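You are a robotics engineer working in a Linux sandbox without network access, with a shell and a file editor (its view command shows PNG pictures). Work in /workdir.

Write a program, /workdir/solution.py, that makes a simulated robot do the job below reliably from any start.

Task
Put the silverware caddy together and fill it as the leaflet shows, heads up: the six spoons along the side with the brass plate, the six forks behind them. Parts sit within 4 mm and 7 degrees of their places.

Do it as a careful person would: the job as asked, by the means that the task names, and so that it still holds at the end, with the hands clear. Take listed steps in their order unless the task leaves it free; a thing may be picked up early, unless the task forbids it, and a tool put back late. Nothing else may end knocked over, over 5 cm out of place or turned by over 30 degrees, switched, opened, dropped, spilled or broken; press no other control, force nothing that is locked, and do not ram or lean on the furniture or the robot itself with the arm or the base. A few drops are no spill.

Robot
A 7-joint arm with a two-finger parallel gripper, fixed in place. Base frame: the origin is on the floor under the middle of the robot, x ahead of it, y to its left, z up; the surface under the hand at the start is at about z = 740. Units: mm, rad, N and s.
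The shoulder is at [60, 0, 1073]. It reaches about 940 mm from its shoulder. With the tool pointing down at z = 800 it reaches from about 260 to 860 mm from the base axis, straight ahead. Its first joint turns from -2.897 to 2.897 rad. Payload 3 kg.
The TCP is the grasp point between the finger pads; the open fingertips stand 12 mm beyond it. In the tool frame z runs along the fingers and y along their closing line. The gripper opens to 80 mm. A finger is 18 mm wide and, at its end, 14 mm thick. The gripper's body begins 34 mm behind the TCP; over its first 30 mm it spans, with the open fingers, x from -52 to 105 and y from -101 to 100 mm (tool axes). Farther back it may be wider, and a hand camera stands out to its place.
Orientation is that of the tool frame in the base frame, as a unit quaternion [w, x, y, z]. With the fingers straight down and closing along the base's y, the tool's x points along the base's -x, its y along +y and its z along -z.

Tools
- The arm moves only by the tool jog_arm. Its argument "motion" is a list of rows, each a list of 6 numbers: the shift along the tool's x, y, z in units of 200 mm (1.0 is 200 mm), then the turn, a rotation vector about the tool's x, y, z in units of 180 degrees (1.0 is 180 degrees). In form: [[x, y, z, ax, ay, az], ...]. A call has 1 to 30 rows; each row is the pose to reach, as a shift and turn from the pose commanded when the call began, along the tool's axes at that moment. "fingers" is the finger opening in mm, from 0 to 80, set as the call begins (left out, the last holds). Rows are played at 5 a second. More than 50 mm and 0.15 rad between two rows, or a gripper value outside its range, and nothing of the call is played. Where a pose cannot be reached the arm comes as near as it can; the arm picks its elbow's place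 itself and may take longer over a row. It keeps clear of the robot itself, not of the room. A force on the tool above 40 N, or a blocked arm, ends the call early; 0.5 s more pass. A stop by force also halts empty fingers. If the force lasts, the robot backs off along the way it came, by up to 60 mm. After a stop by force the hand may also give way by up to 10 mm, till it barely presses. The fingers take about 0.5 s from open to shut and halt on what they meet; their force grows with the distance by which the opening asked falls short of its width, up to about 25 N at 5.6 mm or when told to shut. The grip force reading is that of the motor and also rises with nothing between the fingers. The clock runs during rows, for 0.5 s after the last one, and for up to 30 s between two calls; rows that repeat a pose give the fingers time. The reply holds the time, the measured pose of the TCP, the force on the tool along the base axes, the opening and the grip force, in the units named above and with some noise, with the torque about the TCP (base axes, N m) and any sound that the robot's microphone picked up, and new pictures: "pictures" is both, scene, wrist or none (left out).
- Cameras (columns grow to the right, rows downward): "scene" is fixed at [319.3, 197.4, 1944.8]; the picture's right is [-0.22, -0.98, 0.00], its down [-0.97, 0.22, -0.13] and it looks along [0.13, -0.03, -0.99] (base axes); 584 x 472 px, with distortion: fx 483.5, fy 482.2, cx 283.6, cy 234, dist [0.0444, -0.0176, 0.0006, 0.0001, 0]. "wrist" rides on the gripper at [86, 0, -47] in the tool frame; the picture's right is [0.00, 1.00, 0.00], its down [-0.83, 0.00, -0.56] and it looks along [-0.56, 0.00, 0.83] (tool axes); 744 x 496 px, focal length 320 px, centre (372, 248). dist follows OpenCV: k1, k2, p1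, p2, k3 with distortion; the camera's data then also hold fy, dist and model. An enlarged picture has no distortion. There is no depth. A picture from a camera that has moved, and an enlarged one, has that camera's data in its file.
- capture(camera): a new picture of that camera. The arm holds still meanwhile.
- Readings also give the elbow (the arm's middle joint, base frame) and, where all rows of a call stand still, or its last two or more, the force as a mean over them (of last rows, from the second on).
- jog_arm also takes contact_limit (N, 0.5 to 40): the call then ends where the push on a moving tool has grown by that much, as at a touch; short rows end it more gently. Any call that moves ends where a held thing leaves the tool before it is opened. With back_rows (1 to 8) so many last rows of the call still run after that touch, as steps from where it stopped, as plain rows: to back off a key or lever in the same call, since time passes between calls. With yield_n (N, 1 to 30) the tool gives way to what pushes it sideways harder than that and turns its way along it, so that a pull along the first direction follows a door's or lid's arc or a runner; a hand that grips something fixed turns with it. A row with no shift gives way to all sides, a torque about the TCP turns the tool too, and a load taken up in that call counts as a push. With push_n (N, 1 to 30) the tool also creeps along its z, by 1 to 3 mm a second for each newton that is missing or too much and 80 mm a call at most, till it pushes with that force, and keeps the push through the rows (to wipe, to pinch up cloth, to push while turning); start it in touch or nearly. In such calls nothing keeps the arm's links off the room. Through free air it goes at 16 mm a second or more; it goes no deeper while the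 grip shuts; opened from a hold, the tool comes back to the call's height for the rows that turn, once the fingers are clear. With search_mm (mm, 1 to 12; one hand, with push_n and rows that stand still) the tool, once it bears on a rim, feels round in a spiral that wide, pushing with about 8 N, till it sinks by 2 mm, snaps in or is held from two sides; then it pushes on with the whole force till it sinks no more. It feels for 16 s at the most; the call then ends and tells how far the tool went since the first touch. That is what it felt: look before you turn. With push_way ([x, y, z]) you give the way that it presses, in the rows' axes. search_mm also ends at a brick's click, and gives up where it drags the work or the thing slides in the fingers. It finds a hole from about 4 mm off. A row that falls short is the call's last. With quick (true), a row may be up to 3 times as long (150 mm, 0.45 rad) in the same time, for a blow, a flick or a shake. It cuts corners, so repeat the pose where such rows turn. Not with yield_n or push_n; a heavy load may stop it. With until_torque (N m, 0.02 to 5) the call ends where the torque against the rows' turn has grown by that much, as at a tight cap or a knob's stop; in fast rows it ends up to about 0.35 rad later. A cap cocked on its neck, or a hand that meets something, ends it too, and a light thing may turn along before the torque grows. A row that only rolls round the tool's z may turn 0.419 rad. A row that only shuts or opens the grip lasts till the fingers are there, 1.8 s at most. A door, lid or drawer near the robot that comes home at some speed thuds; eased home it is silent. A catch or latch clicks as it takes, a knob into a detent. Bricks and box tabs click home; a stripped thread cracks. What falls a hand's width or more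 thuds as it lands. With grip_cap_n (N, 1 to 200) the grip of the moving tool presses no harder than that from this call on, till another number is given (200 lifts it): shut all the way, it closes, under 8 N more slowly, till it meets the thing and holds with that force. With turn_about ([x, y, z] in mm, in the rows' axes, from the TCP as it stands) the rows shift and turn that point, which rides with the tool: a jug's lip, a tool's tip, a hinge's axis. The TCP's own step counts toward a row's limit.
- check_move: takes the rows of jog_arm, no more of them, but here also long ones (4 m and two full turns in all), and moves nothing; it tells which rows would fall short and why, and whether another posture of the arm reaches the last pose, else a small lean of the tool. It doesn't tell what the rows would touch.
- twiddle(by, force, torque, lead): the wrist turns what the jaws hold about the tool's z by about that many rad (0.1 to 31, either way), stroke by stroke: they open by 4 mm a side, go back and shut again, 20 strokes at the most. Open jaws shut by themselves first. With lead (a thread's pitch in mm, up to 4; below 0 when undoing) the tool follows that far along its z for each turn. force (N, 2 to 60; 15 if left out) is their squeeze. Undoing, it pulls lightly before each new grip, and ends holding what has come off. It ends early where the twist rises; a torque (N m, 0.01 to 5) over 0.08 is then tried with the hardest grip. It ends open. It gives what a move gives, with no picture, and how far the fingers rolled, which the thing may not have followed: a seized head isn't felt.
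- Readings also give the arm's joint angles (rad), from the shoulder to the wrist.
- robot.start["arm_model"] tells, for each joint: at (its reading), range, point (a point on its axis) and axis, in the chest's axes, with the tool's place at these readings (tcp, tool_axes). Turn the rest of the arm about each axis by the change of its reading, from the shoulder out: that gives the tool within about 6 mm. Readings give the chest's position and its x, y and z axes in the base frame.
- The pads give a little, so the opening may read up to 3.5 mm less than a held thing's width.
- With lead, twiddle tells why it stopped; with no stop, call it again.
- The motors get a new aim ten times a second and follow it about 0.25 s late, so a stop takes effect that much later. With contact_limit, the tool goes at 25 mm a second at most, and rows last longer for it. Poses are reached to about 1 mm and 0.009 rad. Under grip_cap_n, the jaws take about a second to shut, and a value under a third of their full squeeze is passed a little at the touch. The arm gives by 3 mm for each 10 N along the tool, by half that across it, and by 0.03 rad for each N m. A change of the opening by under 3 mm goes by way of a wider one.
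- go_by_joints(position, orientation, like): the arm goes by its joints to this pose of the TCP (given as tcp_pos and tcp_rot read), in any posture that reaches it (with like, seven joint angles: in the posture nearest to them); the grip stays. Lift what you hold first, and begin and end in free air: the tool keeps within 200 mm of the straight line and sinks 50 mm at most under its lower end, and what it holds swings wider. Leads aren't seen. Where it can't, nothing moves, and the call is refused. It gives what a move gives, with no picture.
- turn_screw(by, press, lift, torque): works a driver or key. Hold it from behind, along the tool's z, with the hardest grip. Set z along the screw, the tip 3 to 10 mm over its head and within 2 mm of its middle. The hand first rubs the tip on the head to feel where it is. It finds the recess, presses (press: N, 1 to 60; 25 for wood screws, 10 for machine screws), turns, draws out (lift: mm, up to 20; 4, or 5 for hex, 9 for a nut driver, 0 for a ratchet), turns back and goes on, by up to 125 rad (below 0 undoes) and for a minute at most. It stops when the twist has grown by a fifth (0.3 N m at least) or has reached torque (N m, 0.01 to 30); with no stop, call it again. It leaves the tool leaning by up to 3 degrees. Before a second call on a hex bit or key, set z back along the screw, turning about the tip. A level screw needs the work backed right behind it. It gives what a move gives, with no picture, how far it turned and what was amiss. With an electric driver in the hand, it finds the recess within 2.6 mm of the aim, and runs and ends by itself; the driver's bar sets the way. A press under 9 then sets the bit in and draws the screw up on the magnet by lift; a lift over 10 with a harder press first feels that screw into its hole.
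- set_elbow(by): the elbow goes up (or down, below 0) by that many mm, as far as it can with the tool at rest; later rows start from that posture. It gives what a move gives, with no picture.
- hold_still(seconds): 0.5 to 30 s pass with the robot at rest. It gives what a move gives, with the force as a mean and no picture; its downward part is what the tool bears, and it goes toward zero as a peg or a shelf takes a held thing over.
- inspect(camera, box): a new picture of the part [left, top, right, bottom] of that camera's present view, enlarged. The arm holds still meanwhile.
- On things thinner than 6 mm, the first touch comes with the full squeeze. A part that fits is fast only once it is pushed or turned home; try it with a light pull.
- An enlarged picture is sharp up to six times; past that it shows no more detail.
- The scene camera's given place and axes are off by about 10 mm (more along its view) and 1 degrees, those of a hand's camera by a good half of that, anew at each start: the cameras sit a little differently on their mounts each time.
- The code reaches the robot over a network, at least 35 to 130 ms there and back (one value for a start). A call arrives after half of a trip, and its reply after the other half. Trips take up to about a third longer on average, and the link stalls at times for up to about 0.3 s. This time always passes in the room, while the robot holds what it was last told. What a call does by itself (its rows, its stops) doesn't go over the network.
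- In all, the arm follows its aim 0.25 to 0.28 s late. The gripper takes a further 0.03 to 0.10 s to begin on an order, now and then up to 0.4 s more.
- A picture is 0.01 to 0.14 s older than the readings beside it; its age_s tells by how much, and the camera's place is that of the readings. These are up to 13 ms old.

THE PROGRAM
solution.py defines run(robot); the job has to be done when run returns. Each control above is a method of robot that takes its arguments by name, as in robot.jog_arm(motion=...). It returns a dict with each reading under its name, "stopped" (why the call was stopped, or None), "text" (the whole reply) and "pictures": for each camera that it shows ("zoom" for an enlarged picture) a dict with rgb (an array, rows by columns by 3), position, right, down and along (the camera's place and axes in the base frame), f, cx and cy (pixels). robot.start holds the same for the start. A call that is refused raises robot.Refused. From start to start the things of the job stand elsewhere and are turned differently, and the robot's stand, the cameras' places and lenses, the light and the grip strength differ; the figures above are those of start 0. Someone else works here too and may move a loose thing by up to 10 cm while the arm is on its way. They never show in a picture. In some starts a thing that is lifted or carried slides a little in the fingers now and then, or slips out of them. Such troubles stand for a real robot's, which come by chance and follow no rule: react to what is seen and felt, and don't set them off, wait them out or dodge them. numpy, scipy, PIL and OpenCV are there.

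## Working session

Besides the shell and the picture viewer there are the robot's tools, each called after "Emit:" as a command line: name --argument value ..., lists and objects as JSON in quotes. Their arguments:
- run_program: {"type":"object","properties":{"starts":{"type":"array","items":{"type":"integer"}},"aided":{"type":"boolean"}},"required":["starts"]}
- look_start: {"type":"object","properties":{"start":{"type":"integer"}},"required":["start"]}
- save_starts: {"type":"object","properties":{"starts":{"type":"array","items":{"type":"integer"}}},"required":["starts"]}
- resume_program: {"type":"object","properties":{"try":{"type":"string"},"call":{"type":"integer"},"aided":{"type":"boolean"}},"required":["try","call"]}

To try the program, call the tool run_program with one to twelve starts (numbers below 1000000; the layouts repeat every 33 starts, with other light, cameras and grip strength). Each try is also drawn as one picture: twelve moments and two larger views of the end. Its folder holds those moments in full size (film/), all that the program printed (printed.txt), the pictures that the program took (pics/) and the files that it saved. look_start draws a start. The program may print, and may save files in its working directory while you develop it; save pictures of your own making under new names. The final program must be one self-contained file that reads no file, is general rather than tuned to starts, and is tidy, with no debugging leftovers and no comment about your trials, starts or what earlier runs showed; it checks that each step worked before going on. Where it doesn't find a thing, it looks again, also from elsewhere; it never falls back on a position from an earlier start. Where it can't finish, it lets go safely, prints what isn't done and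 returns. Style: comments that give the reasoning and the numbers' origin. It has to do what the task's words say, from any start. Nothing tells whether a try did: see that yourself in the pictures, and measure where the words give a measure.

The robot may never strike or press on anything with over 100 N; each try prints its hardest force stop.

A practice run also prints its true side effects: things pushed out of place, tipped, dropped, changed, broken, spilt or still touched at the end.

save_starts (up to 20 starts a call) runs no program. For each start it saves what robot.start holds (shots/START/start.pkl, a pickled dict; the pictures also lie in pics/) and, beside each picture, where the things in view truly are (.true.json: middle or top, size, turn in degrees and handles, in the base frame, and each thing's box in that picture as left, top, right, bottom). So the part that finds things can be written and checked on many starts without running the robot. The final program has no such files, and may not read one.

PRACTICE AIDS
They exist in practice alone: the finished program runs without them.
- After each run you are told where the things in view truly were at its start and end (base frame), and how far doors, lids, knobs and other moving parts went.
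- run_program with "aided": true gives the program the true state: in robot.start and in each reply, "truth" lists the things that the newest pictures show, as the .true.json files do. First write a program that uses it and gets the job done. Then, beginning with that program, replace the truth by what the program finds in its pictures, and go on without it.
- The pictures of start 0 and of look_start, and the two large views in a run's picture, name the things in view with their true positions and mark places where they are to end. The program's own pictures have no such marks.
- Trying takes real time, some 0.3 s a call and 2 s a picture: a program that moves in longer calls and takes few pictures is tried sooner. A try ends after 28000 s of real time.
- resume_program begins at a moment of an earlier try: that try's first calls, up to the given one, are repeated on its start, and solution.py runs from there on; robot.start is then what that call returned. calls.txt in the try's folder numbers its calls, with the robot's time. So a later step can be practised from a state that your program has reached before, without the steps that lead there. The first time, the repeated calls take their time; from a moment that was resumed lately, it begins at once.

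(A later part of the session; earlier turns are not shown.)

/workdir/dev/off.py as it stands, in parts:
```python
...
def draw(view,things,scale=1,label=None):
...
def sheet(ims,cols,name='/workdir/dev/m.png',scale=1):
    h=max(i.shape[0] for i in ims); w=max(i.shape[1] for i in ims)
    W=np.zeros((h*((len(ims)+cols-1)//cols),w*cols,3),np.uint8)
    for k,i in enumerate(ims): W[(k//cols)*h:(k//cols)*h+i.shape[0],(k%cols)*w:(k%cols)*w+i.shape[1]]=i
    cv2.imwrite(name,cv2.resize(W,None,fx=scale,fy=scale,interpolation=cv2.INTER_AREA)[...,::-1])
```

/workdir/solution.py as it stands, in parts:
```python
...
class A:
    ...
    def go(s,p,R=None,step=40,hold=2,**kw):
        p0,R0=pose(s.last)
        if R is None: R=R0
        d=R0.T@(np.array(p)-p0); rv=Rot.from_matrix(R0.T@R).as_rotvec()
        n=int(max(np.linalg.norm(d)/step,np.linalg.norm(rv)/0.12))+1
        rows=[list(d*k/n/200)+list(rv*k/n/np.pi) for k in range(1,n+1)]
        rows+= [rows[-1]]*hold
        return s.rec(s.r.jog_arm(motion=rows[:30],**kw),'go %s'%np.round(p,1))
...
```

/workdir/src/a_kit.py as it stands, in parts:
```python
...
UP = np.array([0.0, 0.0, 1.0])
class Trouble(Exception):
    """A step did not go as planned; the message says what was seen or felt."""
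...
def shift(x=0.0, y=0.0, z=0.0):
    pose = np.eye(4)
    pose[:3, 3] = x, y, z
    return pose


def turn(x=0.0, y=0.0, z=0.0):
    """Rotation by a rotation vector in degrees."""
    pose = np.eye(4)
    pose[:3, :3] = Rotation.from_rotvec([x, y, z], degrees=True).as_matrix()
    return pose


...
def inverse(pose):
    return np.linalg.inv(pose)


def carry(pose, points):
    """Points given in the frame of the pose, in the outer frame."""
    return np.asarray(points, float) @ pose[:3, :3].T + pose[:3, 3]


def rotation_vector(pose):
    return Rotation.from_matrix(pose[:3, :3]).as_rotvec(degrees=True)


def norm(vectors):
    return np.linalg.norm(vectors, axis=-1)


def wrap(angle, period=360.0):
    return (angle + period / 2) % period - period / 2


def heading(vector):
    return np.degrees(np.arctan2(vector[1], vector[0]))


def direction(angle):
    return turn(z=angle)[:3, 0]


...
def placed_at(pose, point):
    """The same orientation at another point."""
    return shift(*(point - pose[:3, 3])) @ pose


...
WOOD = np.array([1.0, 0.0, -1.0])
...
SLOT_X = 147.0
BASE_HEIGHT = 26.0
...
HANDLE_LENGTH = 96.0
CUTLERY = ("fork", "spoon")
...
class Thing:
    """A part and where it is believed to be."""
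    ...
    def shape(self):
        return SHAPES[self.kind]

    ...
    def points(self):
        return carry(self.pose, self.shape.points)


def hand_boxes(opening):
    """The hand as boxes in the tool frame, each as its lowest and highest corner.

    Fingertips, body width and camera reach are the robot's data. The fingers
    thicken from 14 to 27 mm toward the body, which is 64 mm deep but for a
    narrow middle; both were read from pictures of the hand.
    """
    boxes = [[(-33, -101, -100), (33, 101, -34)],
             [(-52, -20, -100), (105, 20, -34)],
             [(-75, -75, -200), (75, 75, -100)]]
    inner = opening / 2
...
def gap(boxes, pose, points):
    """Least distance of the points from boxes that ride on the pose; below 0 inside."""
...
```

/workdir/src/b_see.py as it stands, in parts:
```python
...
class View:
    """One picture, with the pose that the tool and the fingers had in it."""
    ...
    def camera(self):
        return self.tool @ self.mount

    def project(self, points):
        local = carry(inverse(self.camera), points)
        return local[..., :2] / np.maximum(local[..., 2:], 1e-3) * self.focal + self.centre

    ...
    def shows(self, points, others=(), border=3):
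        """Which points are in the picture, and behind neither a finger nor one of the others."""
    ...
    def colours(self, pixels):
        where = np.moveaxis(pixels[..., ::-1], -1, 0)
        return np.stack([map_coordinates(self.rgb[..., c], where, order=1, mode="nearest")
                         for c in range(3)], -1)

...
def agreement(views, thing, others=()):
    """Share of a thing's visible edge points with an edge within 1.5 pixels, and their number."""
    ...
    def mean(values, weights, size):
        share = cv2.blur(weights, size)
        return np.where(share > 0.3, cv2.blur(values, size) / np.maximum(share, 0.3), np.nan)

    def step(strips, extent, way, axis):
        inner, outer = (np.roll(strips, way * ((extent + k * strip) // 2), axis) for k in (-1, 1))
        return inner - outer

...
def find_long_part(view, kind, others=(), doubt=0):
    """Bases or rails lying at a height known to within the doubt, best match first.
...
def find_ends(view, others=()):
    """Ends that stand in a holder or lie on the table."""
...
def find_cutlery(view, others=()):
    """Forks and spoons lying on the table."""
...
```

View /workdir/dev/m.png

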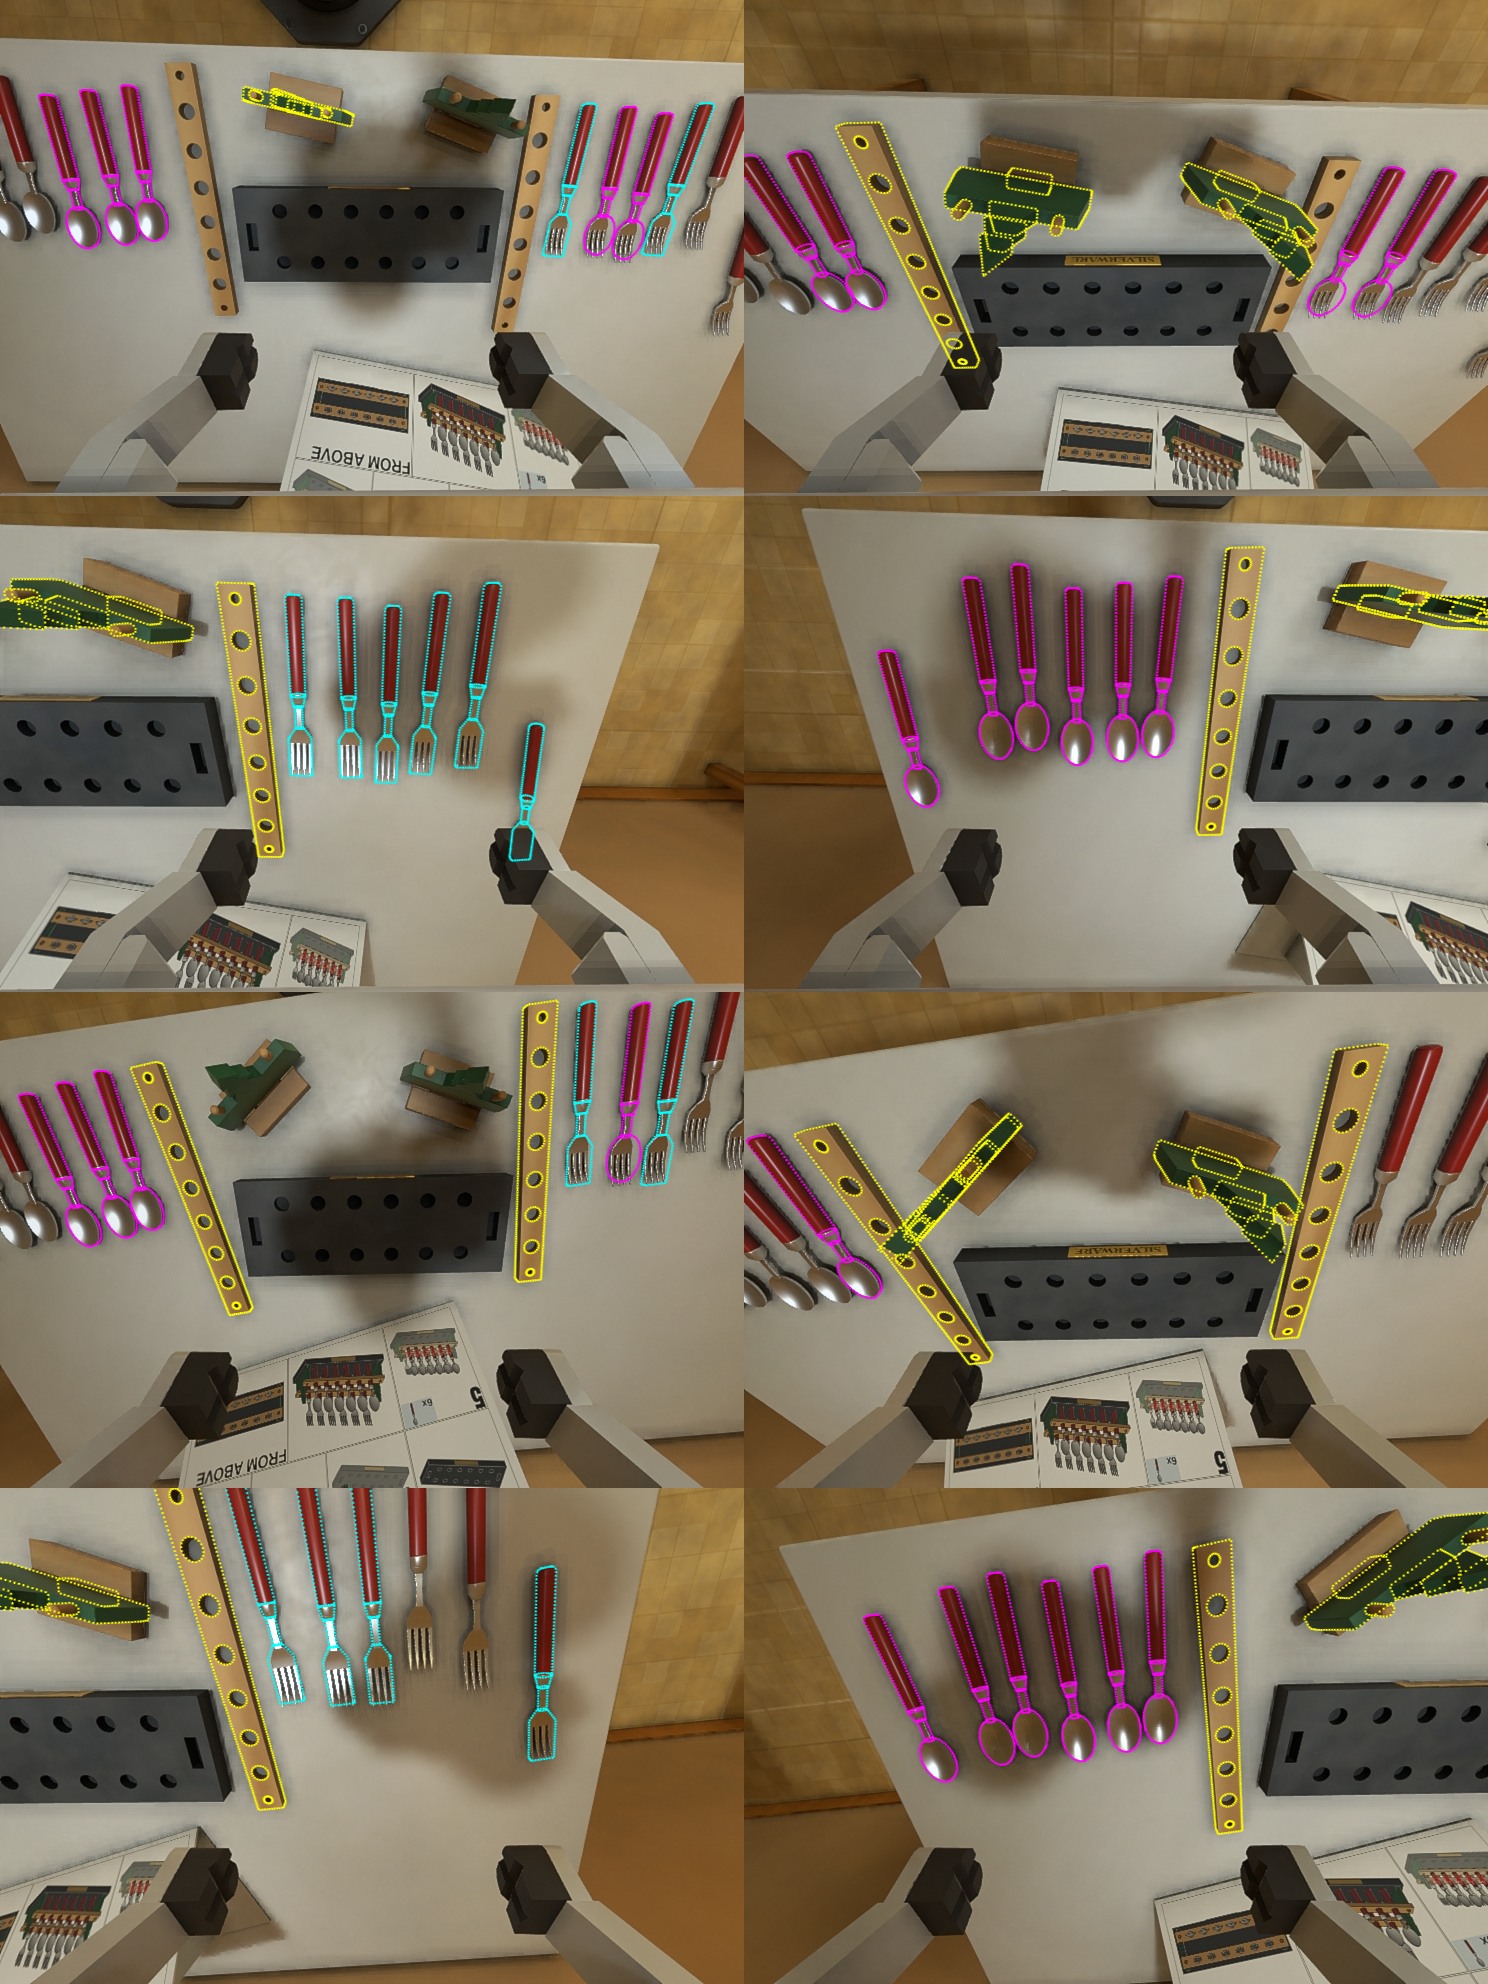

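```bash
cd /workdir/src; cat > c_arm.py <<'EOF'


# ---------------------------------------------------------------- the arm

def tool_pose(point, yaw, lean=0.0):
    """The fingers down at the point, the camera looking toward the yaw.

    With a lean the fingertips point that way too, by so many degrees.
    """
    return shift(*point) @ turn(z=yaw) @ turn(y=180 - lean)


def yaw_of(pose):
    return heading(pose[:3, 1]) - 90


def raised(pose, height):
    return shift(z=height) @ pose


def between(start, goal, stride):
    """Poses along the straight way to the goal, within a row's 50 mm and 0.15 rad."""
    way, spin = goal[:3, 3] - start[:3, 3], rotation_vector(inverse(start) @ goal)
    count = int(max(norm(way) / stride, norm(spin) / min(8.0, stride))) + 1
    return [shift(*way * part) @ start @ turn(*spin * part) for part in np.arange(1, count + 1) / count]


class Arm:
    """Moves the tool to poses in the base frame.

    Rows count from the pose last commanded, which the robot does not report,
    so it is kept here as the aim.
    """

    # From the robot's arm model: the wrist's centre lies 207 mm behind the TCP
    # and 88 mm off the tool's axis, and at most 719 mm from the shoulder.
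    WRIST_BEHIND, WRIST_ASIDE, STRETCH = 207.0, 88.0, 719.0
    # What the last joint allows, seen from the line out from the shoulder, less some margin.
    SWIVEL = (-112.0, 202.0)

    def __init__(self, robot):
        self.robot = robot
        self.reading = robot.start
        self.aim = self.pose
        self.shoulder = np.add(robot.start["chest position"], robot.start["arm_model"]["point"][1])

    @property
    def pose(self):
        w, x, y, z = self.reading["tcp_rot"]
        pose = shift(*self.reading["tcp_pos"])
        pose[:3, :3] = Rotation.from_quat([x, y, z, w]).as_matrix()
        return pose

    @property
    def opening(self):
        return self.reading["width"]

    def bearing(self, point):
        return heading(point - self.shoulder)

    def radius(self, point):
        return norm((point - self.shoulder)[:2])

    def around(self, bearing, radius, height):
        return np.append((self.shoulder + radius * direction(bearing))[:2], height)

    def swivel(self, pose):
        """The hand's turn from the line out from the shoulder, cut where the last joint cannot go."""
        return wrap(yaw_of(pose) - self.bearing(pose[:3, 3]) - 45) + 45

    def slack(self, pose):
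        """How much farther than this pose the arm could stretch."""
        x, y, z = carry(inverse(pose), self.shoulder)
        return self.STRETCH - np.hypot(z + self.WRIST_BEHIND, np.hypot(x, y) - self.WRIST_ASIDE)

    def reaches(self, pose, slack=10.0):
        return (self.slack(pose) > slack and self.radius(pose[:3, 3]) > 240
                and self.SWIVEL[0] < self.swivel(pose) < self.SWIVEL[1])

    def sweep(self, start, goal, stride=45.0):
        """Poses round the shoulder to the goal, the hand turning the way its last joint allows."""
        def polar(pose):
            point = pose[:3, 3]
            return np.array([self.bearing(point), self.radius(point), point[2], self.swivel(pose)])

        first, change = polar(start), polar(goal) - polar(start)
        change[0] = wrap(change[0])
        tilts = [turn(z=-yaw_of(pose)) @ placed_at(pose, np.zeros(3)) for pose in (start, goal)]
        tilting = rotation_vector(inverse(tilts[0]) @ tilts[1])
        length = norm([np.radians(change[0]) * max(first[1], first[1] + change[1]), *change[1:3]])
        count = int(max(length / stride, (abs(change[0] + change[3]) + norm(tilting)) / 8)) + 1
        poses = []
        for part in np.arange(1, count + 1) / count:
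            bearing, radius, height, swivel = first + change * part
            poses.append(shift(*self.around(bearing, radius, height)) @ turn(z=bearing + swivel)
                         @ tilts[0] @ turn(*tilting * part))
        return poses

    def play(self, poses, picture=False, **options):
        """Go through the poses; gives why the robot stopped early, or None."""
        for first in range(0, len(poses), 30):
            chunk = poses[first:first + 30]
            steps = [inverse(self.aim) @ pose for pose in chunk]
            rows = [[*map(float, step[:3, 3] / 200), *map(float, rotation_vector(step) / 180)] for step in steps]
            if picture and first + 30 >= len(poses):
                options["pictures"] = "wrist"
            self.reading = self.robot.jog_arm(motion=rows, **options)
            if self.reading["stopped"]:
                self.aim = self.pose
                return self.reading["stopped"]
            self.aim = chunk[-1]
        return None

    def follow(self, poses, **options):
        """Go through the poses, where nothing should be in the way."""
        stopped = self.play(poses, **options)
        if stopped:
            raise Trouble(f"the move was {stopped.split(';')[0]}")
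        # The arm lags a fast move by up to 3 mm; much more means that it could not follow.
        if norm(self.pose[:3, 3] - self.aim[:3, 3]) > 12:
            self.aim = self.pose
            raise Trouble("the arm fell short of its aim")

    def move(self, goal, stride=40.0, **options):
        self.follow(between(self.aim, goal, stride), **options)

    def touch(self, goal, force=3.0, stride=2.0):
        """Creep toward the goal; gives whether something was met on the way.

        A stop takes effect 0.25 s late and the arm yields 0.3 mm to the
        newton, so 2 mm a row adds some 8 N to the force asked for.
        """
        stopped = self.play(between(self.aim, goal, stride), contact_limit=force)
        if stopped and "left the tool" in stopped:
            raise Trouble("the part slipped out of the fingers")
        return bool(stopped)

    def settle(self, goal, tolerance=0.4, point=(0, 0, 0), tries=4):
        """Bring a point that rides on the tool to where the goal has it.

        Each small move lands about half a millimetre off at random, so only
        part of the miss is made up at a time.
        """
        self.move(goal, stride=8.0)
        for _ in range(tries):
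            miss = carry(goal, point) - carry(self.pose, point)
            if norm(miss[:2]) < tolerance and abs(miss[2]) < 2 * tolerance:
                break
            self.move(shift(*0.6 * miss) @ self.aim)

    def fingers(self, opening, force=200.0):
        """Open or shut the fingers and wait for them; gives the opening then read."""
        # A light grip takes over a second to shut.
        self.follow([self.aim] * (10 if force < 10 else 3), fingers=float(opening), grip_cap_n=force)
        return self.opening
EOF
cat > d_job.py <<'EOF'


# ---------------------------------------------------------------- knowing where things are

FIRST_TABLE_HEIGHT = 740.0      # as the robot's data give it; felt exactly later


class Bench:
    """The arm, its camera, and what is known of the things on the table."""

    def __init__(self, robot):
        self.arm = Arm(robot)
        self.mount = NOMINAL_MOUNT
        self.table = FIRST_TABLE_HEIGHT
        self.base = None
        self.loose = []         # things lying about
        self.holders = []
        self.fitted = {}        # place in the caddy -> pose of its part in the base's frame
        self.held = None        # the part in the hand, with its pose in the tool frame

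    # ------------------------------------------------------------ things

    def caddy(self):
        """The base and what has been put on it."""
        if self.base is None:
            return []
        return [self.base] + [Thing(place[0], self.base.pose @ pose) for place, pose in self.fitted.items()]

    def things(self):
        return self.caddy() + self.loose + self.holders

    def load(self):
        """The held part in the base frame, as a list of one or none."""
        return [Thing(self.held.kind, self.arm.pose @ self.held.pose)] if self.held else []

    def obstacles(self, but=None):
        return np.vstack([np.zeros((0, 3))] + [thing.points for thing in self.things() if thing is not but])

    # ------------------------------------------------------------ travelling

    def travel(self, goal, opening=None, **options):
        """Go up, across and down to the goal, no higher than it takes to pass 20 mm clear of everything."""
        arm = self.arm
        boxes = hand_boxes(arm.opening if opening is None else opening)
        if self.held:
            lumps = [carry(self.held.pose, solid.corners) for solid in self.held.shape.solids]
            boxes = np.concatenate([boxes, [(lump.min(0), lump.max(0)) for lump in lumps]])
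        points = self.obstacles()
        start = arm.aim
        for height in np.arange(0, 300, 15) + max(start[2, 3], goal[2, 3]):
            first, last = (self.within_reach(raised(pose, height - pose[2, 3])) for pose in (start, goal))
            if min(gap(boxes, pose, points) for pose in [first] + arm.sweep(first, last, 20.0)) > 20:
                break
        else:
            raise Trouble("there is no clear way for the hand")
        # The arm cuts corners unless a row is repeated there.
        poses = between(start, first, 40) + [first] if height > start[2, 3] + 1 else []
        poses += arm.sweep(first, last)
        if norm(last[:3, 3] - goal[:3, 3]) > 1:
            poses += [last] + between(last, goal, 40)
        if opening is not None:
            options.update(fingers=float(opening), grip_cap_n=200.0)
        arm.follow(poses + [goal] * 2, **options)

    def within_reach(self, pose):
        """The pose, drawn toward the shoulder as far as the arm's length demands."""
        inward = shift(*-4 * direction(self.arm.bearing(pose[:3, 3])))
        while self.arm.slack(pose) < 4 and self.arm.radius(pose[:3, 3]) > 300:
            pose = inward @ pose
        return pose

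    # ------------------------------------------------------------ looking

    def view(self, picture):
        return View(picture, self.arm.pose, self.arm.opening, self.mount, self.table)

    def look(self):
        self.arm.follow([self.arm.aim], picture=True)
        return self.view(self.arm.reading["pictures"]["wrist"])

    def look_at(self, point, height=240.0, yaw=None, slant=14.0, lean=-8.0):
        """A picture of the point from that height over it, the line of sight so far off the vertical.

        The fingers hide what lies more than 49 degrees off the tool's axis
        and the picture ends at -4, so slant less lean should be near 22.
        """
        yaw = self.arm.bearing(point) if yaw is None else yaw
        eye = point + height * (UP - np.tan(np.radians(slant)) * direction(yaw))
        pose = self.within_reach(tool_pose(eye, yaw, lean) @ shift(*-self.mount[:3, 3]))
        close = 260 - self.arm.radius(pose[:3, 3])
        pose = shift(*max(close, 0) * direction(self.arm.bearing(point))) @ pose
        pose = raised(pose, self.headroom(pose))
        self.travel(self.within_reach(pose), opening=None if self.held else 80, picture=True)
        return self.view(self.arm.reading["pictures"]["wrist"])

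    def headroom(self, pose):
        """How far the open hand has to be raised from this pose to be well clear."""
        boxes, points = hand_boxes(80), self.obstacles()
        return next((rise for rise in range(0, 200, 10) if gap(boxes, raised(pose, rise), points) > 25), 200)

    def zoom(self, points, margin=25):
        """An enlarged picture of these points, from where the hand is."""
        self.arm.follow([self.arm.aim])
        plain = self.view(self.arm.robot.start["pictures"]["wrist"])
        pixels = np.clip(plain.project(points), 0, plain.size)
        # The box has the picture's proportions, and past six times it shows no more.
        size = plain.size * np.clip(((np.ptp(pixels, axis=0) + 2 * margin) / plain.size).max(), 1 / 6, 1)
        corner = np.clip((pixels.min(0) + pixels.max(0) - size) / 2, 0, plain.size - size)
        box = [int(round(value)) for value in (*corner, *(corner + size))]
        return self.view(self.arm.robot.inspect(camera="wrist", box=box)["pictures"]["zoom"])

    def take_in(self, view):
        """Bring the loose things up to date from a picture."""
        caddy = self.caddy()
        ends = find_ends(view, caddy) if sum(place[0] == "end" for place in self.fitted) < 2 else []
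        tall = caddy + ends + [thing for thing in self.loose if thing.kind == "end" and not ends]
        rails = find_long_part(view, "rail", tall) if sum(place[0] == "rail" for place in self.fitted) < 2 else []
        found = [thing for thing in ends + rails + find_cutlery(view, tall)
                 if not any(thing.overlaps(part) for part in caddy[1:])]
        kept = []
        for old in self.loose:
            same = [new for new in found if new.overlaps(old)]
            in_sight = view.shows(old.points, [thing for thing in tall if not thing.overlaps(old)]).mean() > 0.95
            if same and (in_sight or old.kind not in CUTLERY):
                continue
            if same or not in_sight or agreement([view], old, tall)[0] > 0.5:
                found = [new for new in found if new not in same]
                kept.append(old)
        self.loose = kept + found
        return found

    def find_again(self, thing):
        """Look at a loose thing from above; it may have been moved by up to 10 cm."""
        for height in (340.0 if thing.kind == "rail" else 250.0, 380.0):
            point = np.append(thing.middle[:2], self.table)
            found = self.take_in(self.look_at(point, height + 50 * (thing.kind == "end"), slant=20, lean=-3))
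            near = [new for new in found if new.kind == thing.kind and norm(new.middle - thing.middle) < 130]
            if near:
                nearest = min(near, key=lambda new: norm(new.middle - thing.middle))
                if norm(nearest.middle - thing.middle) < 30:
                    return nearest
                thing = nearest
        self.loose = [other for other in self.loose if other is not thing]
        raise Trouble(f"the {thing.kind} is not where it was")

    def search(self, kind):
        """The loose things of a kind; if none is known, look over the table until one shows."""
        middle = self.base.middle
        bearing, radius = self.arm.bearing(middle), self.arm.radius(middle)
        spots = [(0, -120), (33, 0), (-33, 0), (15, 60), (-15, 60), (48, 100), (-48, 100), (30, -180), (-30, -180)]
        for turned, farther in spots:
            if any(thing.kind == kind for thing in self.loose):
                break
            self.take_in(self.look_at(self.arm.around(bearing + turned, radius + farther, self.table), 350.0))
        things = [thing for thing in self.loose if thing.kind == kind]
        if not things:
            raise Trouble(f"no loose {kind} is to be seen")
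        return things

    # ------------------------------------------------------------ the base and the camera

    def find_base(self):
        """Sweep the camera round from where the hand starts until the whole base is in a picture."""
        start = self.arm.bearing(self.arm.pose[:3, 3])
        for radius in (600, 480, 720):
            for turned in (0, 30, -30, 60, -60):
                view = self.look_at(self.arm.around(start + turned, radius, self.table), 390.0, slant=16)
                for base in find_long_part(view, "base", doubt=12):
                    if view.shows(base.points).mean() > 0.9 and agreement([view], base)[0] > 0.8:
                        point = np.append(base.pose[:2, 3], self.table + BASE_HEIGHT)
                        return Thing("base", shift(*point) @ turn(z=heading(base.pose[:3, 0])))
        raise Trouble("the base is not to be seen")

    def calibrate(self):
        """Find the base, its brass side, the table's height and the camera's true place on the hand."""
        self.base = self.find_base()
        point = self.base.pose[:3, 3]
        yaw = self.arm.bearing(point) + wrap(heading(self.base.pose[:3, 1]) - self.arm.bearing(point), 180)
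        # Turning and leaning the hand between the pictures sets an error of
        # the camera's place apart from one of the base's.
        sights = [(270, np.clip(yaw + 80, None, self.arm.bearing(point) + 100), 22, 0), (260, yaw, 10, -14),
                  (270, np.clip(yaw - 80, self.arm.bearing(point) - 100, None), 22, 0), (230, yaw, 40, 12)]
        views = [self.look_at(point, *sight) for sight in sights]
        bases = find_long_part(views[1], "base", doubt=18)
        if not bases:
            raise Trouble("the base is not where it was")
        point = np.append(bases[0].pose[:2, 3], point[2])
        base = Thing("base", shift(*point) @ turn(z=heading(bases[0].pose[:3, 0])))
        views[1].mount = inverse(views[1].tool) @ base.pose @ inverse(bases[0].pose) @ views[1].camera
        for view in views:
            view.mount = views[1].mount
        share, _ = fit(views, base, (20, 20, 0, 0, 0, 3), reaches=(14, 10, 8, 6, 4, 3, 2, 2),
                       mount_freedom=(10, 10, 10, 1, 1, 1))
        least = min(agreement([view], base)[0] for view in views)
        print("calib", round(share, 2), round(least, 2), base.pose[:3, 3], heading(base.pose[:3, 0]))  #DBG
        if least < 0.75:
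            raise Trouble("the pictures of the base do not agree")
        self.base, self.mount = base, views[0].mount
        self.turn_to_brass(views[3])
        self.feel_table()

    def turn_to_brass(self, view):
        """Turn the base's frame so that the brass plate is on its side of -y."""
        def brass(view):
            facing = self.base.pose @ turn(z=180 * (carry(inverse(self.base.pose), view.camera[:3, 3])[1] > 0))
            yellow = [np.median(np.log(view.colours(view.project(carry(facing, [
                (side * x, -62, z) for x in stretch for side in (-1, 1) for z in (-16, -13, -10)]))) + BLACK_LEVEL) @ WOOD)
                for stretch in (range(4, 44, 4), range(64, 104, 4))]
            print("brass", yellow)  #DBG
            # The plate is 100 mm long; the slate beside it gives the colour to compare with.
            return facing if yellow[0] - yellow[1] > 0.25 else None

        point, yaw = self.base.pose[:3, 3], yaw_of(view.tool)
        pose = brass(view)
        for turned in (180, 0, 180):
            if pose is None:
                swivel = np.clip(wrap(yaw + turned - self.arm.bearing(point) - 45) + 45, -95, 185)
                pose = brass(self.look_at(point, 190.0, self.arm.bearing(point) + swivel, 38, 0))
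        if pose is None:
            raise Trouble("the brass plate is not to be seen")
        self.base.pose = pose

    def feel_table(self):
        """Touch the middle of the base; pictures alone give heights only to a few mm."""
        above = tool_pose(self.base.pose[:3, 3] + (FINGERTIP + 12) * UP, self.arm.bearing(self.base.middle))
        self.travel(raised(above, 20), opening=0)
        self.arm.move(above)
        if not self.arm.touch(raised(above, -24)):
            raise Trouble("the base was not felt where it was seen")
        error = self.arm.pose[2, 3] - FINGERTIP - self.base.pose[2, 3]
        print("table", error)  #DBG
        self.arm.move(raised(above, 30))
        self.table += error
        self.base.pose = raised(self.base.pose, error)
        self.mount = shift(z=-error) @ self.mount

    def track_base(self, view):
        """Measure the base anew in this picture; gives how far its ends have moved."""
        base, parts = self.base, self.caddy()[1:] + self.load()
        before = base.pose
        share, count = fit([view], base, others=parts + self.loose, reaches=(5, 3, 2, 2))
        print("track", round(share, 2), count, base.pose[:3, 3] - before[:3, 3], wrap(heading(base.pose[:3, 0]) - heading(before[:3, 0])))  #DBG
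        if share < 0.7:
            base.pose = before
            raise Trouble("the base is not where it was")
        tips = [[-SLOT_X, 0, 0], [SLOT_X, 0, 0]]
        return norm(carry(base.pose, tips) - carry(before, tips)).max()
EOF
python3 - <<'EOF'
s=open('/workdir/src/a_kit.py').read()
s=s.replace('''        return carry(self.pose, self.shape.points)

''','''        return carry(self.pose, self.shape.points)

    def overlaps(self, other):
        """Whether the two can only be one and the same thing, seen twice."""
        if self.kind in CUTLERY and other.kind in CUTLERY:
            first, second = (carry(thing.pose, [0, 0, HANDLE_LENGTH / 2]) for thing in (self, other))
            return norm(first - second) < 14
        return self.kind == other.kind and norm(self.middle - other.middle) < 25


FINGERTIP = 12.0        # beyond the TCP

''')
open('/workdir/src/a_kit.py','w').write(s)
EOF
cd ..; cat > dev/wrap.py <<'EOF'


# ======== dev wrapper ========
import pickle, builtins, os, traceback, time as _time
np.set_printoptions(precision=2, suppress=True, linewidth=200)
_out = open('out.txt', 'w'); _state = {'n': 0, 't': 0}
def print(*a, **k):
    builtins.print('[%d %.0fs]' % (_state['n'], _state['t']), *[round(float(x), 2) if isinstance(x, (float, np.floating)) else x for x in a], file=_out, flush=True)
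class Proxy:
    def __init__(s, robot): s._r = robot; s.start = robot.start; s.Refused = robot.Refused; s.log = open('calls.log', 'w'); s.truth = None
    def __getattr__(s, name):
        f = getattr(s._r, name)
        def call(**kw):
            r = f(**kw); _state['n'] += 1; _state['t'] = r.get('time', _state['t'])
            if 'truth' in r: s.truth = r['truth']
            builtins.print(_state['n'], name, len(kw.get('motion', [])), {k: v for k, v in kw.items() if k != 'motion'}, '->', r.get('time'), r.get('tcp_pos'), r.get('tcp_rot'), 'F', r.get('mean force', r.get('contact_force')), 'T', r.get('torque'), 'w', r.get('width'), r.get('grip_force'), (r.get('stopped') or '')[:70], {k: v for k, v in r.items() if k not in _KNOWN} or '', file=s.log, flush=True)
            return r
        return call
_KNOWN={'stopped','text','time','tcp_pos','tcp_rot','contact_force','mean force','torque','width','grip_force','joint angles','elbow',"joints allow a turn about the tool's z of",'chest position','chest axes','pictures','truth'}
_view = Bench.view
def _logged_view(self, picture):
    v = _view(self, picture)
    if picture is not self.arm.robot.start['pictures']['wrist']:
        os.makedirs('views', exist_ok=True)
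        pickle.dump(dict(picture={k: picture[k] for k in ('f', 'cx', 'cy')}, png=cv2.imencode('.png', np.asarray(picture['rgb'])[..., ::-1])[1], tool=v.tool, opening=self.arm.opening, mount=self.mount, table=self.table,
                         things=[(t.kind, t.pose) for t in self.things()], load=[(t.kind, t.pose) for t in self.load()], truth=self.arm.robot.truth), open('views/%04d.pkl' % _state['n'], 'wb'))
    return v
Bench.view = _logged_view
def _pack(x):
    if isinstance(x, Thing): return ('THING', dict(x.__dict__))
    if isinstance(x, list): return [_pack(y) for y in x]
    return x
def _unpack(x):
    if isinstance(x, tuple) and x and isinstance(x[0], str) and x[0] == 'THING':
        t = Thing.__new__(Thing); t.__dict__.update(x[1]); return t
    if isinstance(x, list): return [_unpack(y) for y in x]
    return x
def checkpoint(job):
    os.makedirs('state', exist_ok=True)
    d = {k: _pack(v) for k, v in job.__dict__.items() if k != 'arm'}
    pickle.dump((d, job.arm.aim, job.arm.shoulder, _state['n'], job.arm.robot.start['pictures']['wrist']), open('state/%04d.pkl' % _state['n'], 'wb')); print('checkpoint')
def restore(cls, robot, path):
    d, aim, shoulder, n, pic = pickle.load(open(path, 'rb'))
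    robot.start = dict(robot.start); robot.start.setdefault('arm_model', {'point': [0, [60, 0, 0]]}); robot.start['pictures'] = {'wrist': pic}
    job = cls(robot); job.__dict__.update({k: _unpack(v) for k, v in d.items()}); job.arm.aim = aim; job.arm.shoulder = shoulder; _state['n'] = n
    return job
def truth_near(robot, name, point, radius=120):
    t = robot.truth or []; t = t['things'] if isinstance(t, dict) else t
    return [(x['name'].split()[-1], x['centre'], x['yaw'], x['tilt']) for x in t if name in x['name'] and norm(np.array(x['centre']) - point) < radius]
EOF
cat > dev/build.sh <<'EOF'
#!/bin/bash
# dev/build.sh [experiment.py]  : dev build;  dev/build.sh final : the clean program
cd /workdir
if [ "$1" = final ]; then cat src/*.py | grep -v '#DBG' > solution.py
else cat src/*.py dev/wrap.py ${1:-dev/main.py} > solution.py; fi
python3 -m py_compile solution.py && wc -l solution.py; rm -rf __pycache__
EOF
chmod +x dev/build.sh
cat > dev/e1.py <<'EOF'
def run(robot):
    robot=Proxy(robot); b=Bench(robot)
    try:
        b.calibrate(); checkpoint(b)
        for kind in ('end','rail','fork','spoon'):
            th=b.search(kind); print(kind,[t.middle.round(0) for t in th])
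            t=b.find_again(th[0]); print('again',t.middle,heading(t.pose[:3,0]),truth_near(robot,kind,t.middle,30))
            b.zoom(t.points)
            if kind!='end':
                b.look_at(t.middle+(t.pose[:3,0]*90 if kind=='rail' else t.pose[:3,2]*0),150,slant=10,lean=-10); b.zoom(t.points[norm(t.points-b.arm.pose[:3,3])<170],5)
        checkpoint(b)
    except Exception: print(traceback.format_exc())
EOF
dev/build.sh dev/e1.py
```

```text
1098 solution.py
```

Emit:
run_program --starts '[0,2,11]' --aided true

```text
start 0: the program ran to its end; ended at 85 s after 31 calls; force stops 0; side effects: none; picture: runs/009_start0/film.png
truly, at the start (base frame, mm): slate caddy base middle [610.0, 129.0, 753.0], turned -89.0 degrees; pine tree end middle [462.0, 239.0, 813.0], turned -109.0 degrees; pine tree end middle [461.0, 51.0, 813.0], turned -100.0 degrees; caddy rail middle [597.0, 332.0, 746.0], turned 0.0 degrees; caddy rail middle [576.0, -80.0, 746.0], turned 2.0 degrees; bistro fork middle [540.0, 383.0, 747.0], turned -91.0 degrees; bistro fork middle [541.0, 435.0, 747.0], turned -89.0 degrees; bistro fork middle [547.0, 478.0, 747.0], turned -90.0 degrees; bistro fork middle [535.0, 520.0, 747.0], turned -92.0 degrees; bistro fork middle [526.0, 569.0, 747.0], turned -89.0 degrees; bistro fork middle [662.0, 651.0, 747.0], turned -84.0 degrees; bistro spoon middle [532.0, -151.0, 747.0], turned -92.0 degrees; bistro spoon middle [538.0, -193.0, 747.0], turned -89.0 degrees; bistro spoon middle [544.0, -242.0, 747.0], turned -90.0 degrees; bistro spoon middle [526.0, -291.0, 747.0], turned -90.0 degrees; bistro spoon middle [538.0, -334.0, 747.0], turned -89.0 degrees
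truly, at the end (base frame, mm): slate caddy base middle [610.0, 129.0, 753.0], turned -89.0 degrees; pine tree end middle [462.0, 239.0, 813.0], turned -109.0 degrees; pine tree end middle [461.0, 51.0, 813.0], turned -100.0 degrees; caddy rail middle [597.0, 332.0, 746.0], turned 0.0 degrees; caddy rail middle [576.0, -80.0, 746.0], turned 2.0 degrees; bistro fork middle [540.0, 383.0, 747.0], turned -91.0 degrees; bistro fork middle [541.0, 435.0, 747.0], turned -89.0 degrees; bistro fork middle [547.0, 478.0, 747.0], turned -90.0 degrees; bistro fork middle [535.0, 520.0, 747.0], turned -92.0 degrees; bistro fork middle [526.0, 569.0, 747.0], turned -89.0 degrees; bistro fork middle [662.0, 651.0, 747.0], turned -84.0 degrees; bistro spoon middle [532.0, -151.0, 747.0], turned -92.0 degrees; bistro spoon middle [538.0, -193.0, 747.0], turned -89.0 degrees; bistro spoon middle [544.0, -242.0, 747.0], turned -90.0 degrees; bistro spoon middle [526.0, -291.0, 747.0], turned -90.0 degrees; bistro spoon middle [538.0, -334.0, 747.0], turned -89.0 degrees

start 2: the program ran to its end; ended at 100 s after 33 calls; force stops 0; side effects: none; picture: runs/009_start2/film.png
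truly, at the start (base frame, mm): slate caddy base middle [560.0, 534.0, 753.0], turned -46.0 degrees; pine tree end middle [429.0, 474.0, 813.0], turned -78.0 degrees; pine tree end middle [482.0, 344.0, 813.0], turned -73.0 degrees; caddy rail middle [353.0, 616.0, 746.0], turned 45.0 degrees; caddy rail middle [673.0, 344.0, 746.0], turned 48.0 degrees; bistro fork middle [295.0, 628.0, 747.0], turned -49.0 degrees; bistro fork middle [280.0, 681.0, 747.0], turned -44.0 degrees; bistro fork middle [225.0, 689.0, 747.0], turned -45.0 degrees; bistro fork middle [193.0, 719.0, 747.0], turned -47.0 degrees; bistro fork middle [156.0, 751.0, 747.0], turned -43.0 degrees; bistro fork middle [99.0, 808.0, 747.0], turned -40.0 degrees; bistro spoon middle [656.0, 234.0, 747.0], turned -46.0 degrees; bistro spoon middle [694.0, 209.0, 747.0], turned -43.0 degrees; bistro spoon middle [733.0, 179.0, 747.0], turned -45.0 degrees; bistro spoon middle [759.0, 135.0, 747.0], turned -46.0 degrees; bistro spoon middle [793.0, 110.0, 747.0], turned -43.0 degrees
truly, at the end (base frame, mm): slate caddy base middle [560.0, 534.0, 753.0], turned -46.0 degrees; pine tree end middle [429.0, 474.0, 813.0], turned -78.0 degrees; caddy rail middle [353.0, 616.0, 746.0], turned 45.0 degrees; caddy rail middle [673.0, 344.0, 746.0], turned 48.0 degrees; bistro fork middle [295.0, 628.0, 747.0], turned -49.0 degrees; bistro fork middle [280.0, 681.0, 747.0], turned -44.0 degrees; bistro fork middle [225.0, 689.0, 747.0], turned -45.0 degrees; bistro fork middle [193.0, 719.0, 747.0], turned -47.0 degrees; bistro fork middle [156.0, 751.0, 747.0], turned -43.0 degrees; bistro fork middle [99.0, 808.0, 747.0], turned -40.0 degrees; bistro spoon middle [656.0, 234.0, 747.0], turned -46.0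 degrees; bistro spoon middle [694.0, 209.0, 747.0], turned -43.0 degrees; bistro spoon middle [733.0, 179.0, 747.0], turned -45.0 degrees; bistro spoon middle [759.0, 135.0, 747.0], turned -46.0 degrees; bistro spoon middle [793.0, 110.0, 747.0], turned -43.0 degrees; bistro spoon middle [880.0, 110.0, 747.0], turned -52.0 degrees

start 11: the program ran to its end; ended at 107 s after 34 calls; force stops 0; side effects: none; picture: runs/009_start11/film.png
truly, at the start (base frame, mm): slate caddy base middle [450.0, 409.0, 753.0], turned 150.0 degrees; pine tree end middle [252.0, 344.0, 813.0], turned -59.0 degrees; pine tree end middle [399.0, 244.0, 813.0], turned -38.0 degrees; caddy rail middle [310.0, 567.0, 746.0], turned 45.0 degrees; caddy rail middle [570.0, 224.0, 746.0], turned 43.0 degrees; bistro fork middle [186.0, 520.0, 747.0], turned -47.0 degrees; bistro fork middle [145.0, 549.0, 747.0], turned -43.0 degrees; bistro fork middle [119.0, 583.0, 747.0], turned -45.0 degrees; bistro fork middle [87.0, 611.0, 747.0], turned -44.0 degrees; bistro fork middle [37.0, 631.0, 747.0], turned -43.0 degrees; bistro fork middle [56.0, 752.0, 747.0], turned -42.0 degrees; bistro spoon middle [553.0, 129.0, 747.0], turned -46.0 degrees; bistro spoon middle [587.0, 103.0, 747.0], turned -43.0 degrees; bistro spoon middle [627.0, 72.0, 747.0], turned -45.0 degrees; bistro spoon middle [653.0, 29.0, 747.0], turned -46.0 degrees; bistro spoon middle [687.0, 3.0, 747.0], turned -43.0 degrees
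truly, at the end (base frame, mm): slate caddy base middle [450.0, 409.0, 753.0], turned 150.0 degrees; pine tree end middle [252.0, 344.0, 813.0], turned -59.0 degrees; pine tree end middle [399.0, 244.0, 813.0], turned -38.0 degrees; caddy rail middle [310.0, 567.0, 746.0], turned 45.0 degrees; caddy rail middle [570.0, 224.0, 746.0], turned 43.0 degrees; bistro fork middle [186.0, 520.0, 747.0], turned -47.0 degrees; bistro fork middle [145.0, 549.0, 747.0], turned -43.0 degrees; bistro fork middle [119.0, 583.0, 747.0], turned -45.0 degrees; bistro fork middle [87.0, 611.0, 747.0], turned -44.0 degrees; bistro fork middle [37.0, 631.0, 747.0], turned -43.0 degrees; bistro fork middle [56.0, 752.0, 747.0], turned -42.0 degrees; bistro spoon middle [553.0, 129.0, 747.0], turned -46.0 degrees; bistro spoon middle [587.0, 103.0, 747.0], turned -43.0 degrees; bistro spoon middle [627.0, 72.0, 747.0], turned -45.0 degrees; bistro spoon middle [653.0, 29.0, 747.0], turned -46.0 degrees; bistro spoon middle [687.0, 3.0, 747.0], turned -43.0 degrees
```

```bash
cd /workdir; for s in 0 2 11; do cut -c1-250 runs/009_start$s/out.txt; done; head -5 runs/009_start0/calls.txt | cut -c1-200; tail -3 runs/009_start0/calls.txt | cut -c1-200;  tail -3 runs/009_start0/calls.log | cut -c1-200; ls runs/009_start0/views
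cat >> dev/off.py <<'EOF'
def loadview(run,n):
    d=pickle.load(open(f'/workdir/runs/{run}/views/{int(n):04d}.pkl','rb'))
    v=View(dict(d['picture'],rgb=cv2.imdecode(d['png'],1)[...,::-1]),d['tool'],d['opening'],d['mount'],d['table'])
    v.things=[Thing(*t) for t in d['things']]; v.load=[Thing(*t) for t in d['load']]; v.truth=d['truth']; v.n=int(n); return v
def viewlist(run): return sorted(int(f[-8:-4]) for f in glob.glob(f'/workdir/runs/{run}/views/*.pkl'))
EOF
cat > dev/show.py <<'EOF'
# show.py run cols scale n1 n2 ... (prefix n with ~ for no overlay)
exec(open('/workdir/dev/off.py').read())
run=sys.argv[1]; ims=[]
for a in sys.argv[4:]:
    if ':' in a: run,a=a.split(':')
    v=loadview(run,a.lstrip('~')); ims.append(draw(v,[] if a[0]=='~' else v.things+v.load,label=run+' '+a))
sheet(ims,int(sys.argv[2]),scale=float(sys.argv[3]))
EOF
```

```text
[5 21s] calib 0.94 0.86 [610.22 128.5  766.  ] 90.64
[5 21s] brass [np.float64(1.0020242929458618), np.float64(0.08458709716796875)]
[8 31s] table 0.2
[9 32s] checkpoint
[10 34s] end [array([461.,  52., 813.]), array([463., 239., 813.]), array([469., 258., 813.])]
[11 41s] again [460.91  50.42 813.2 ] 79.05 [('end', [461.0, 51.0, 813.0], -100.0, 0)]
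[13 47s] rail [array([598., 332., 746.]), array([576., -80., 746.])]
[14 50s] again [596.91 331.51 746.2 ] -0.31 [('rail', [597.0, 332.0, 746.0], 0.0, 0)]
[19 60s] fork [array([542., 436., 748.]), array([540., 383., 748.]), array([548., 478., 748.]), array([528., 570., 748.])]
[20 63s] again [540.77 435.55 747.7 ] -88.84 [('fork', [541.0, 435.0, 747.0], -89.0, 90)]
[25 71s] spoon [array([ 533., -152.,  748.]), array([ 539., -194.,  748.]), array([ 545., -244.,  748.])]
[26 77s] again [ 532.37 -150.18  747.7 ] -92.12 [('spoon', [532.0, -151.0, 747.0], -92.0, 90)]
[31 85s] checkpoint
[7 32s] calib 0.96 0.91 [559.95 534.16 766.  ] 133.89
[7 32s] brass [np.float64(1.1651371717453003), np.float64(0.1626753807067871)]
[10 44s] table 0.3
[11 45s] checkpoint
[12 48s] end [array([481., 344., 813.]), array([430., 474., 813.])]
[13 55s] again [481.42 343.48 813.3 ] 106.64 [('end', [482.0, 344.0, 813.0], -73.0, 0)]
[15 62s] rail [array([353., 616., 746.]), array([672., 343., 746.])]
[16 65s] again [352.75 616.17 746.3 ] 44.53 [('rail', [353.0, 616.0, 746.0], 45.0, 0)]
[21 74s] fork [array([295., 629., 748.]), array([280., 681., 748.]), array([226., 690., 748.]), array([ 99., 810., 748.])]
[22 77s] again [295.24 628.12 747.8 ] -48.69 [('fork', [295.0, 628.0, 747.0], -49.0, 90)]
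[27 86s] spoon [array([657., 234., 748.]), array([694., 209., 748.]), array([734., 178., 748.]), array([757., 132., 748.]), array([154., 750., 748.])]
[28 91s] again [656.55 233.79 747.8 ] -46.38 [('spoon', [656.0, 234.0, 747.0], -46.0, 90)]
[33 100s] checkpoint
[6 27s] calib 0.96 0.91 [450.22 408.58 766.  ] 150.51
[6 27s] brass [np.float64(0.21741652488708496), np.float64(0.1884979009628296)]
[7 36s] brass [np.float64(1.2119994163513184), np.float64(0.3331993818283081)]
[10 46s] table 0.4
[11 47s] checkpoint
[12 50s] end [array([250., 348., 813.]), array([399., 244., 813.])]
[13 57s] again [251.6  343.89 813.4 ] 120.56 [('end', [252.0, 344.0, 813.0], -59.0, 0)]
[15 63s] rail [array([570., 224., 746.]), array([310., 567., 746.])]
[16 66s] again [569.95 223.97 746.4 ] 43.65 [('rail', [570.0, 224.0, 746.0], 43.0, 0)]
[21 75s] fork [array([ 54., 756., 748.])]
[23 87s] again [ 55.69 753.54 747.9 ] -41.83 [('fork', [56.0, 752.0, 747.0], -42.0, 90)]
[28 95s] spoon [array([113., 580., 748.]), array([184., 519., 748.]), array([144., 549., 748.]), array([ 85., 611., 748.]), array([ 34., 630., 748.]), array([589., 103., 748.]), array([554., 129., 748.]), array([655.,  29., 748.]), array([628.,  73.,
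[29 98s] again [117.53 581.28 747.9 ] -44.7 []
[34 107s] checkpoint
1 2.4 s jog_arm
2 8.9 s jog_arm
3 12.8 s jog_arm
4 16.7 s jog_arm
5 20.6 s jog_arm
29 83.8 s jog_arm
30 84.6 s jog_arm
31 84.7 s inspect
29 jog_arm 8 {'fingers': 80.0, 'grip_cap_n': 200.0, 'pictures': 'wrist'} -> 83.8 [579.7, -165.5, 823.4] [-0.084, 0.152, 0.985, 0.014] F [0.28, 0.28, -0.52] T [-0.05, 0.01, 0.0] w 79.7 0.0  
30 jog_arm 1 {} -> 84.6 [579.7, -165.4, 823.5] [-0.084, 0.152, 0.985, 0.014] F [-0.3, 0.04, 0.45] T [-0.03, 0.0, 0.02] w 79.7 0.1  
31 inspect 0 {'camera': 'wrist', 'box': [107, 0, 615, 339]} -> None None None F None T None w None None  {'1.46 times; it has an f, cx and cy of its own': ''}
0001.pkl
0002.pkl
0003.pkl
0004.pkl
0005.pkl
0010.pkl
0011.pkl
0013.pkl
0014.pkl
0016.pkl
0017.pkl
0019.pkl
0020.pkl
0022.pkl
0023.pkl
0025.pkl
0026.pkl
0028.pkl
0029.pkl
0031.pkl
```

```bash
cd /workdir; python3 dev/show.py 009_start0 2 1 13 19 25 31 009_start2:27 33
```

```text
(no output)
```

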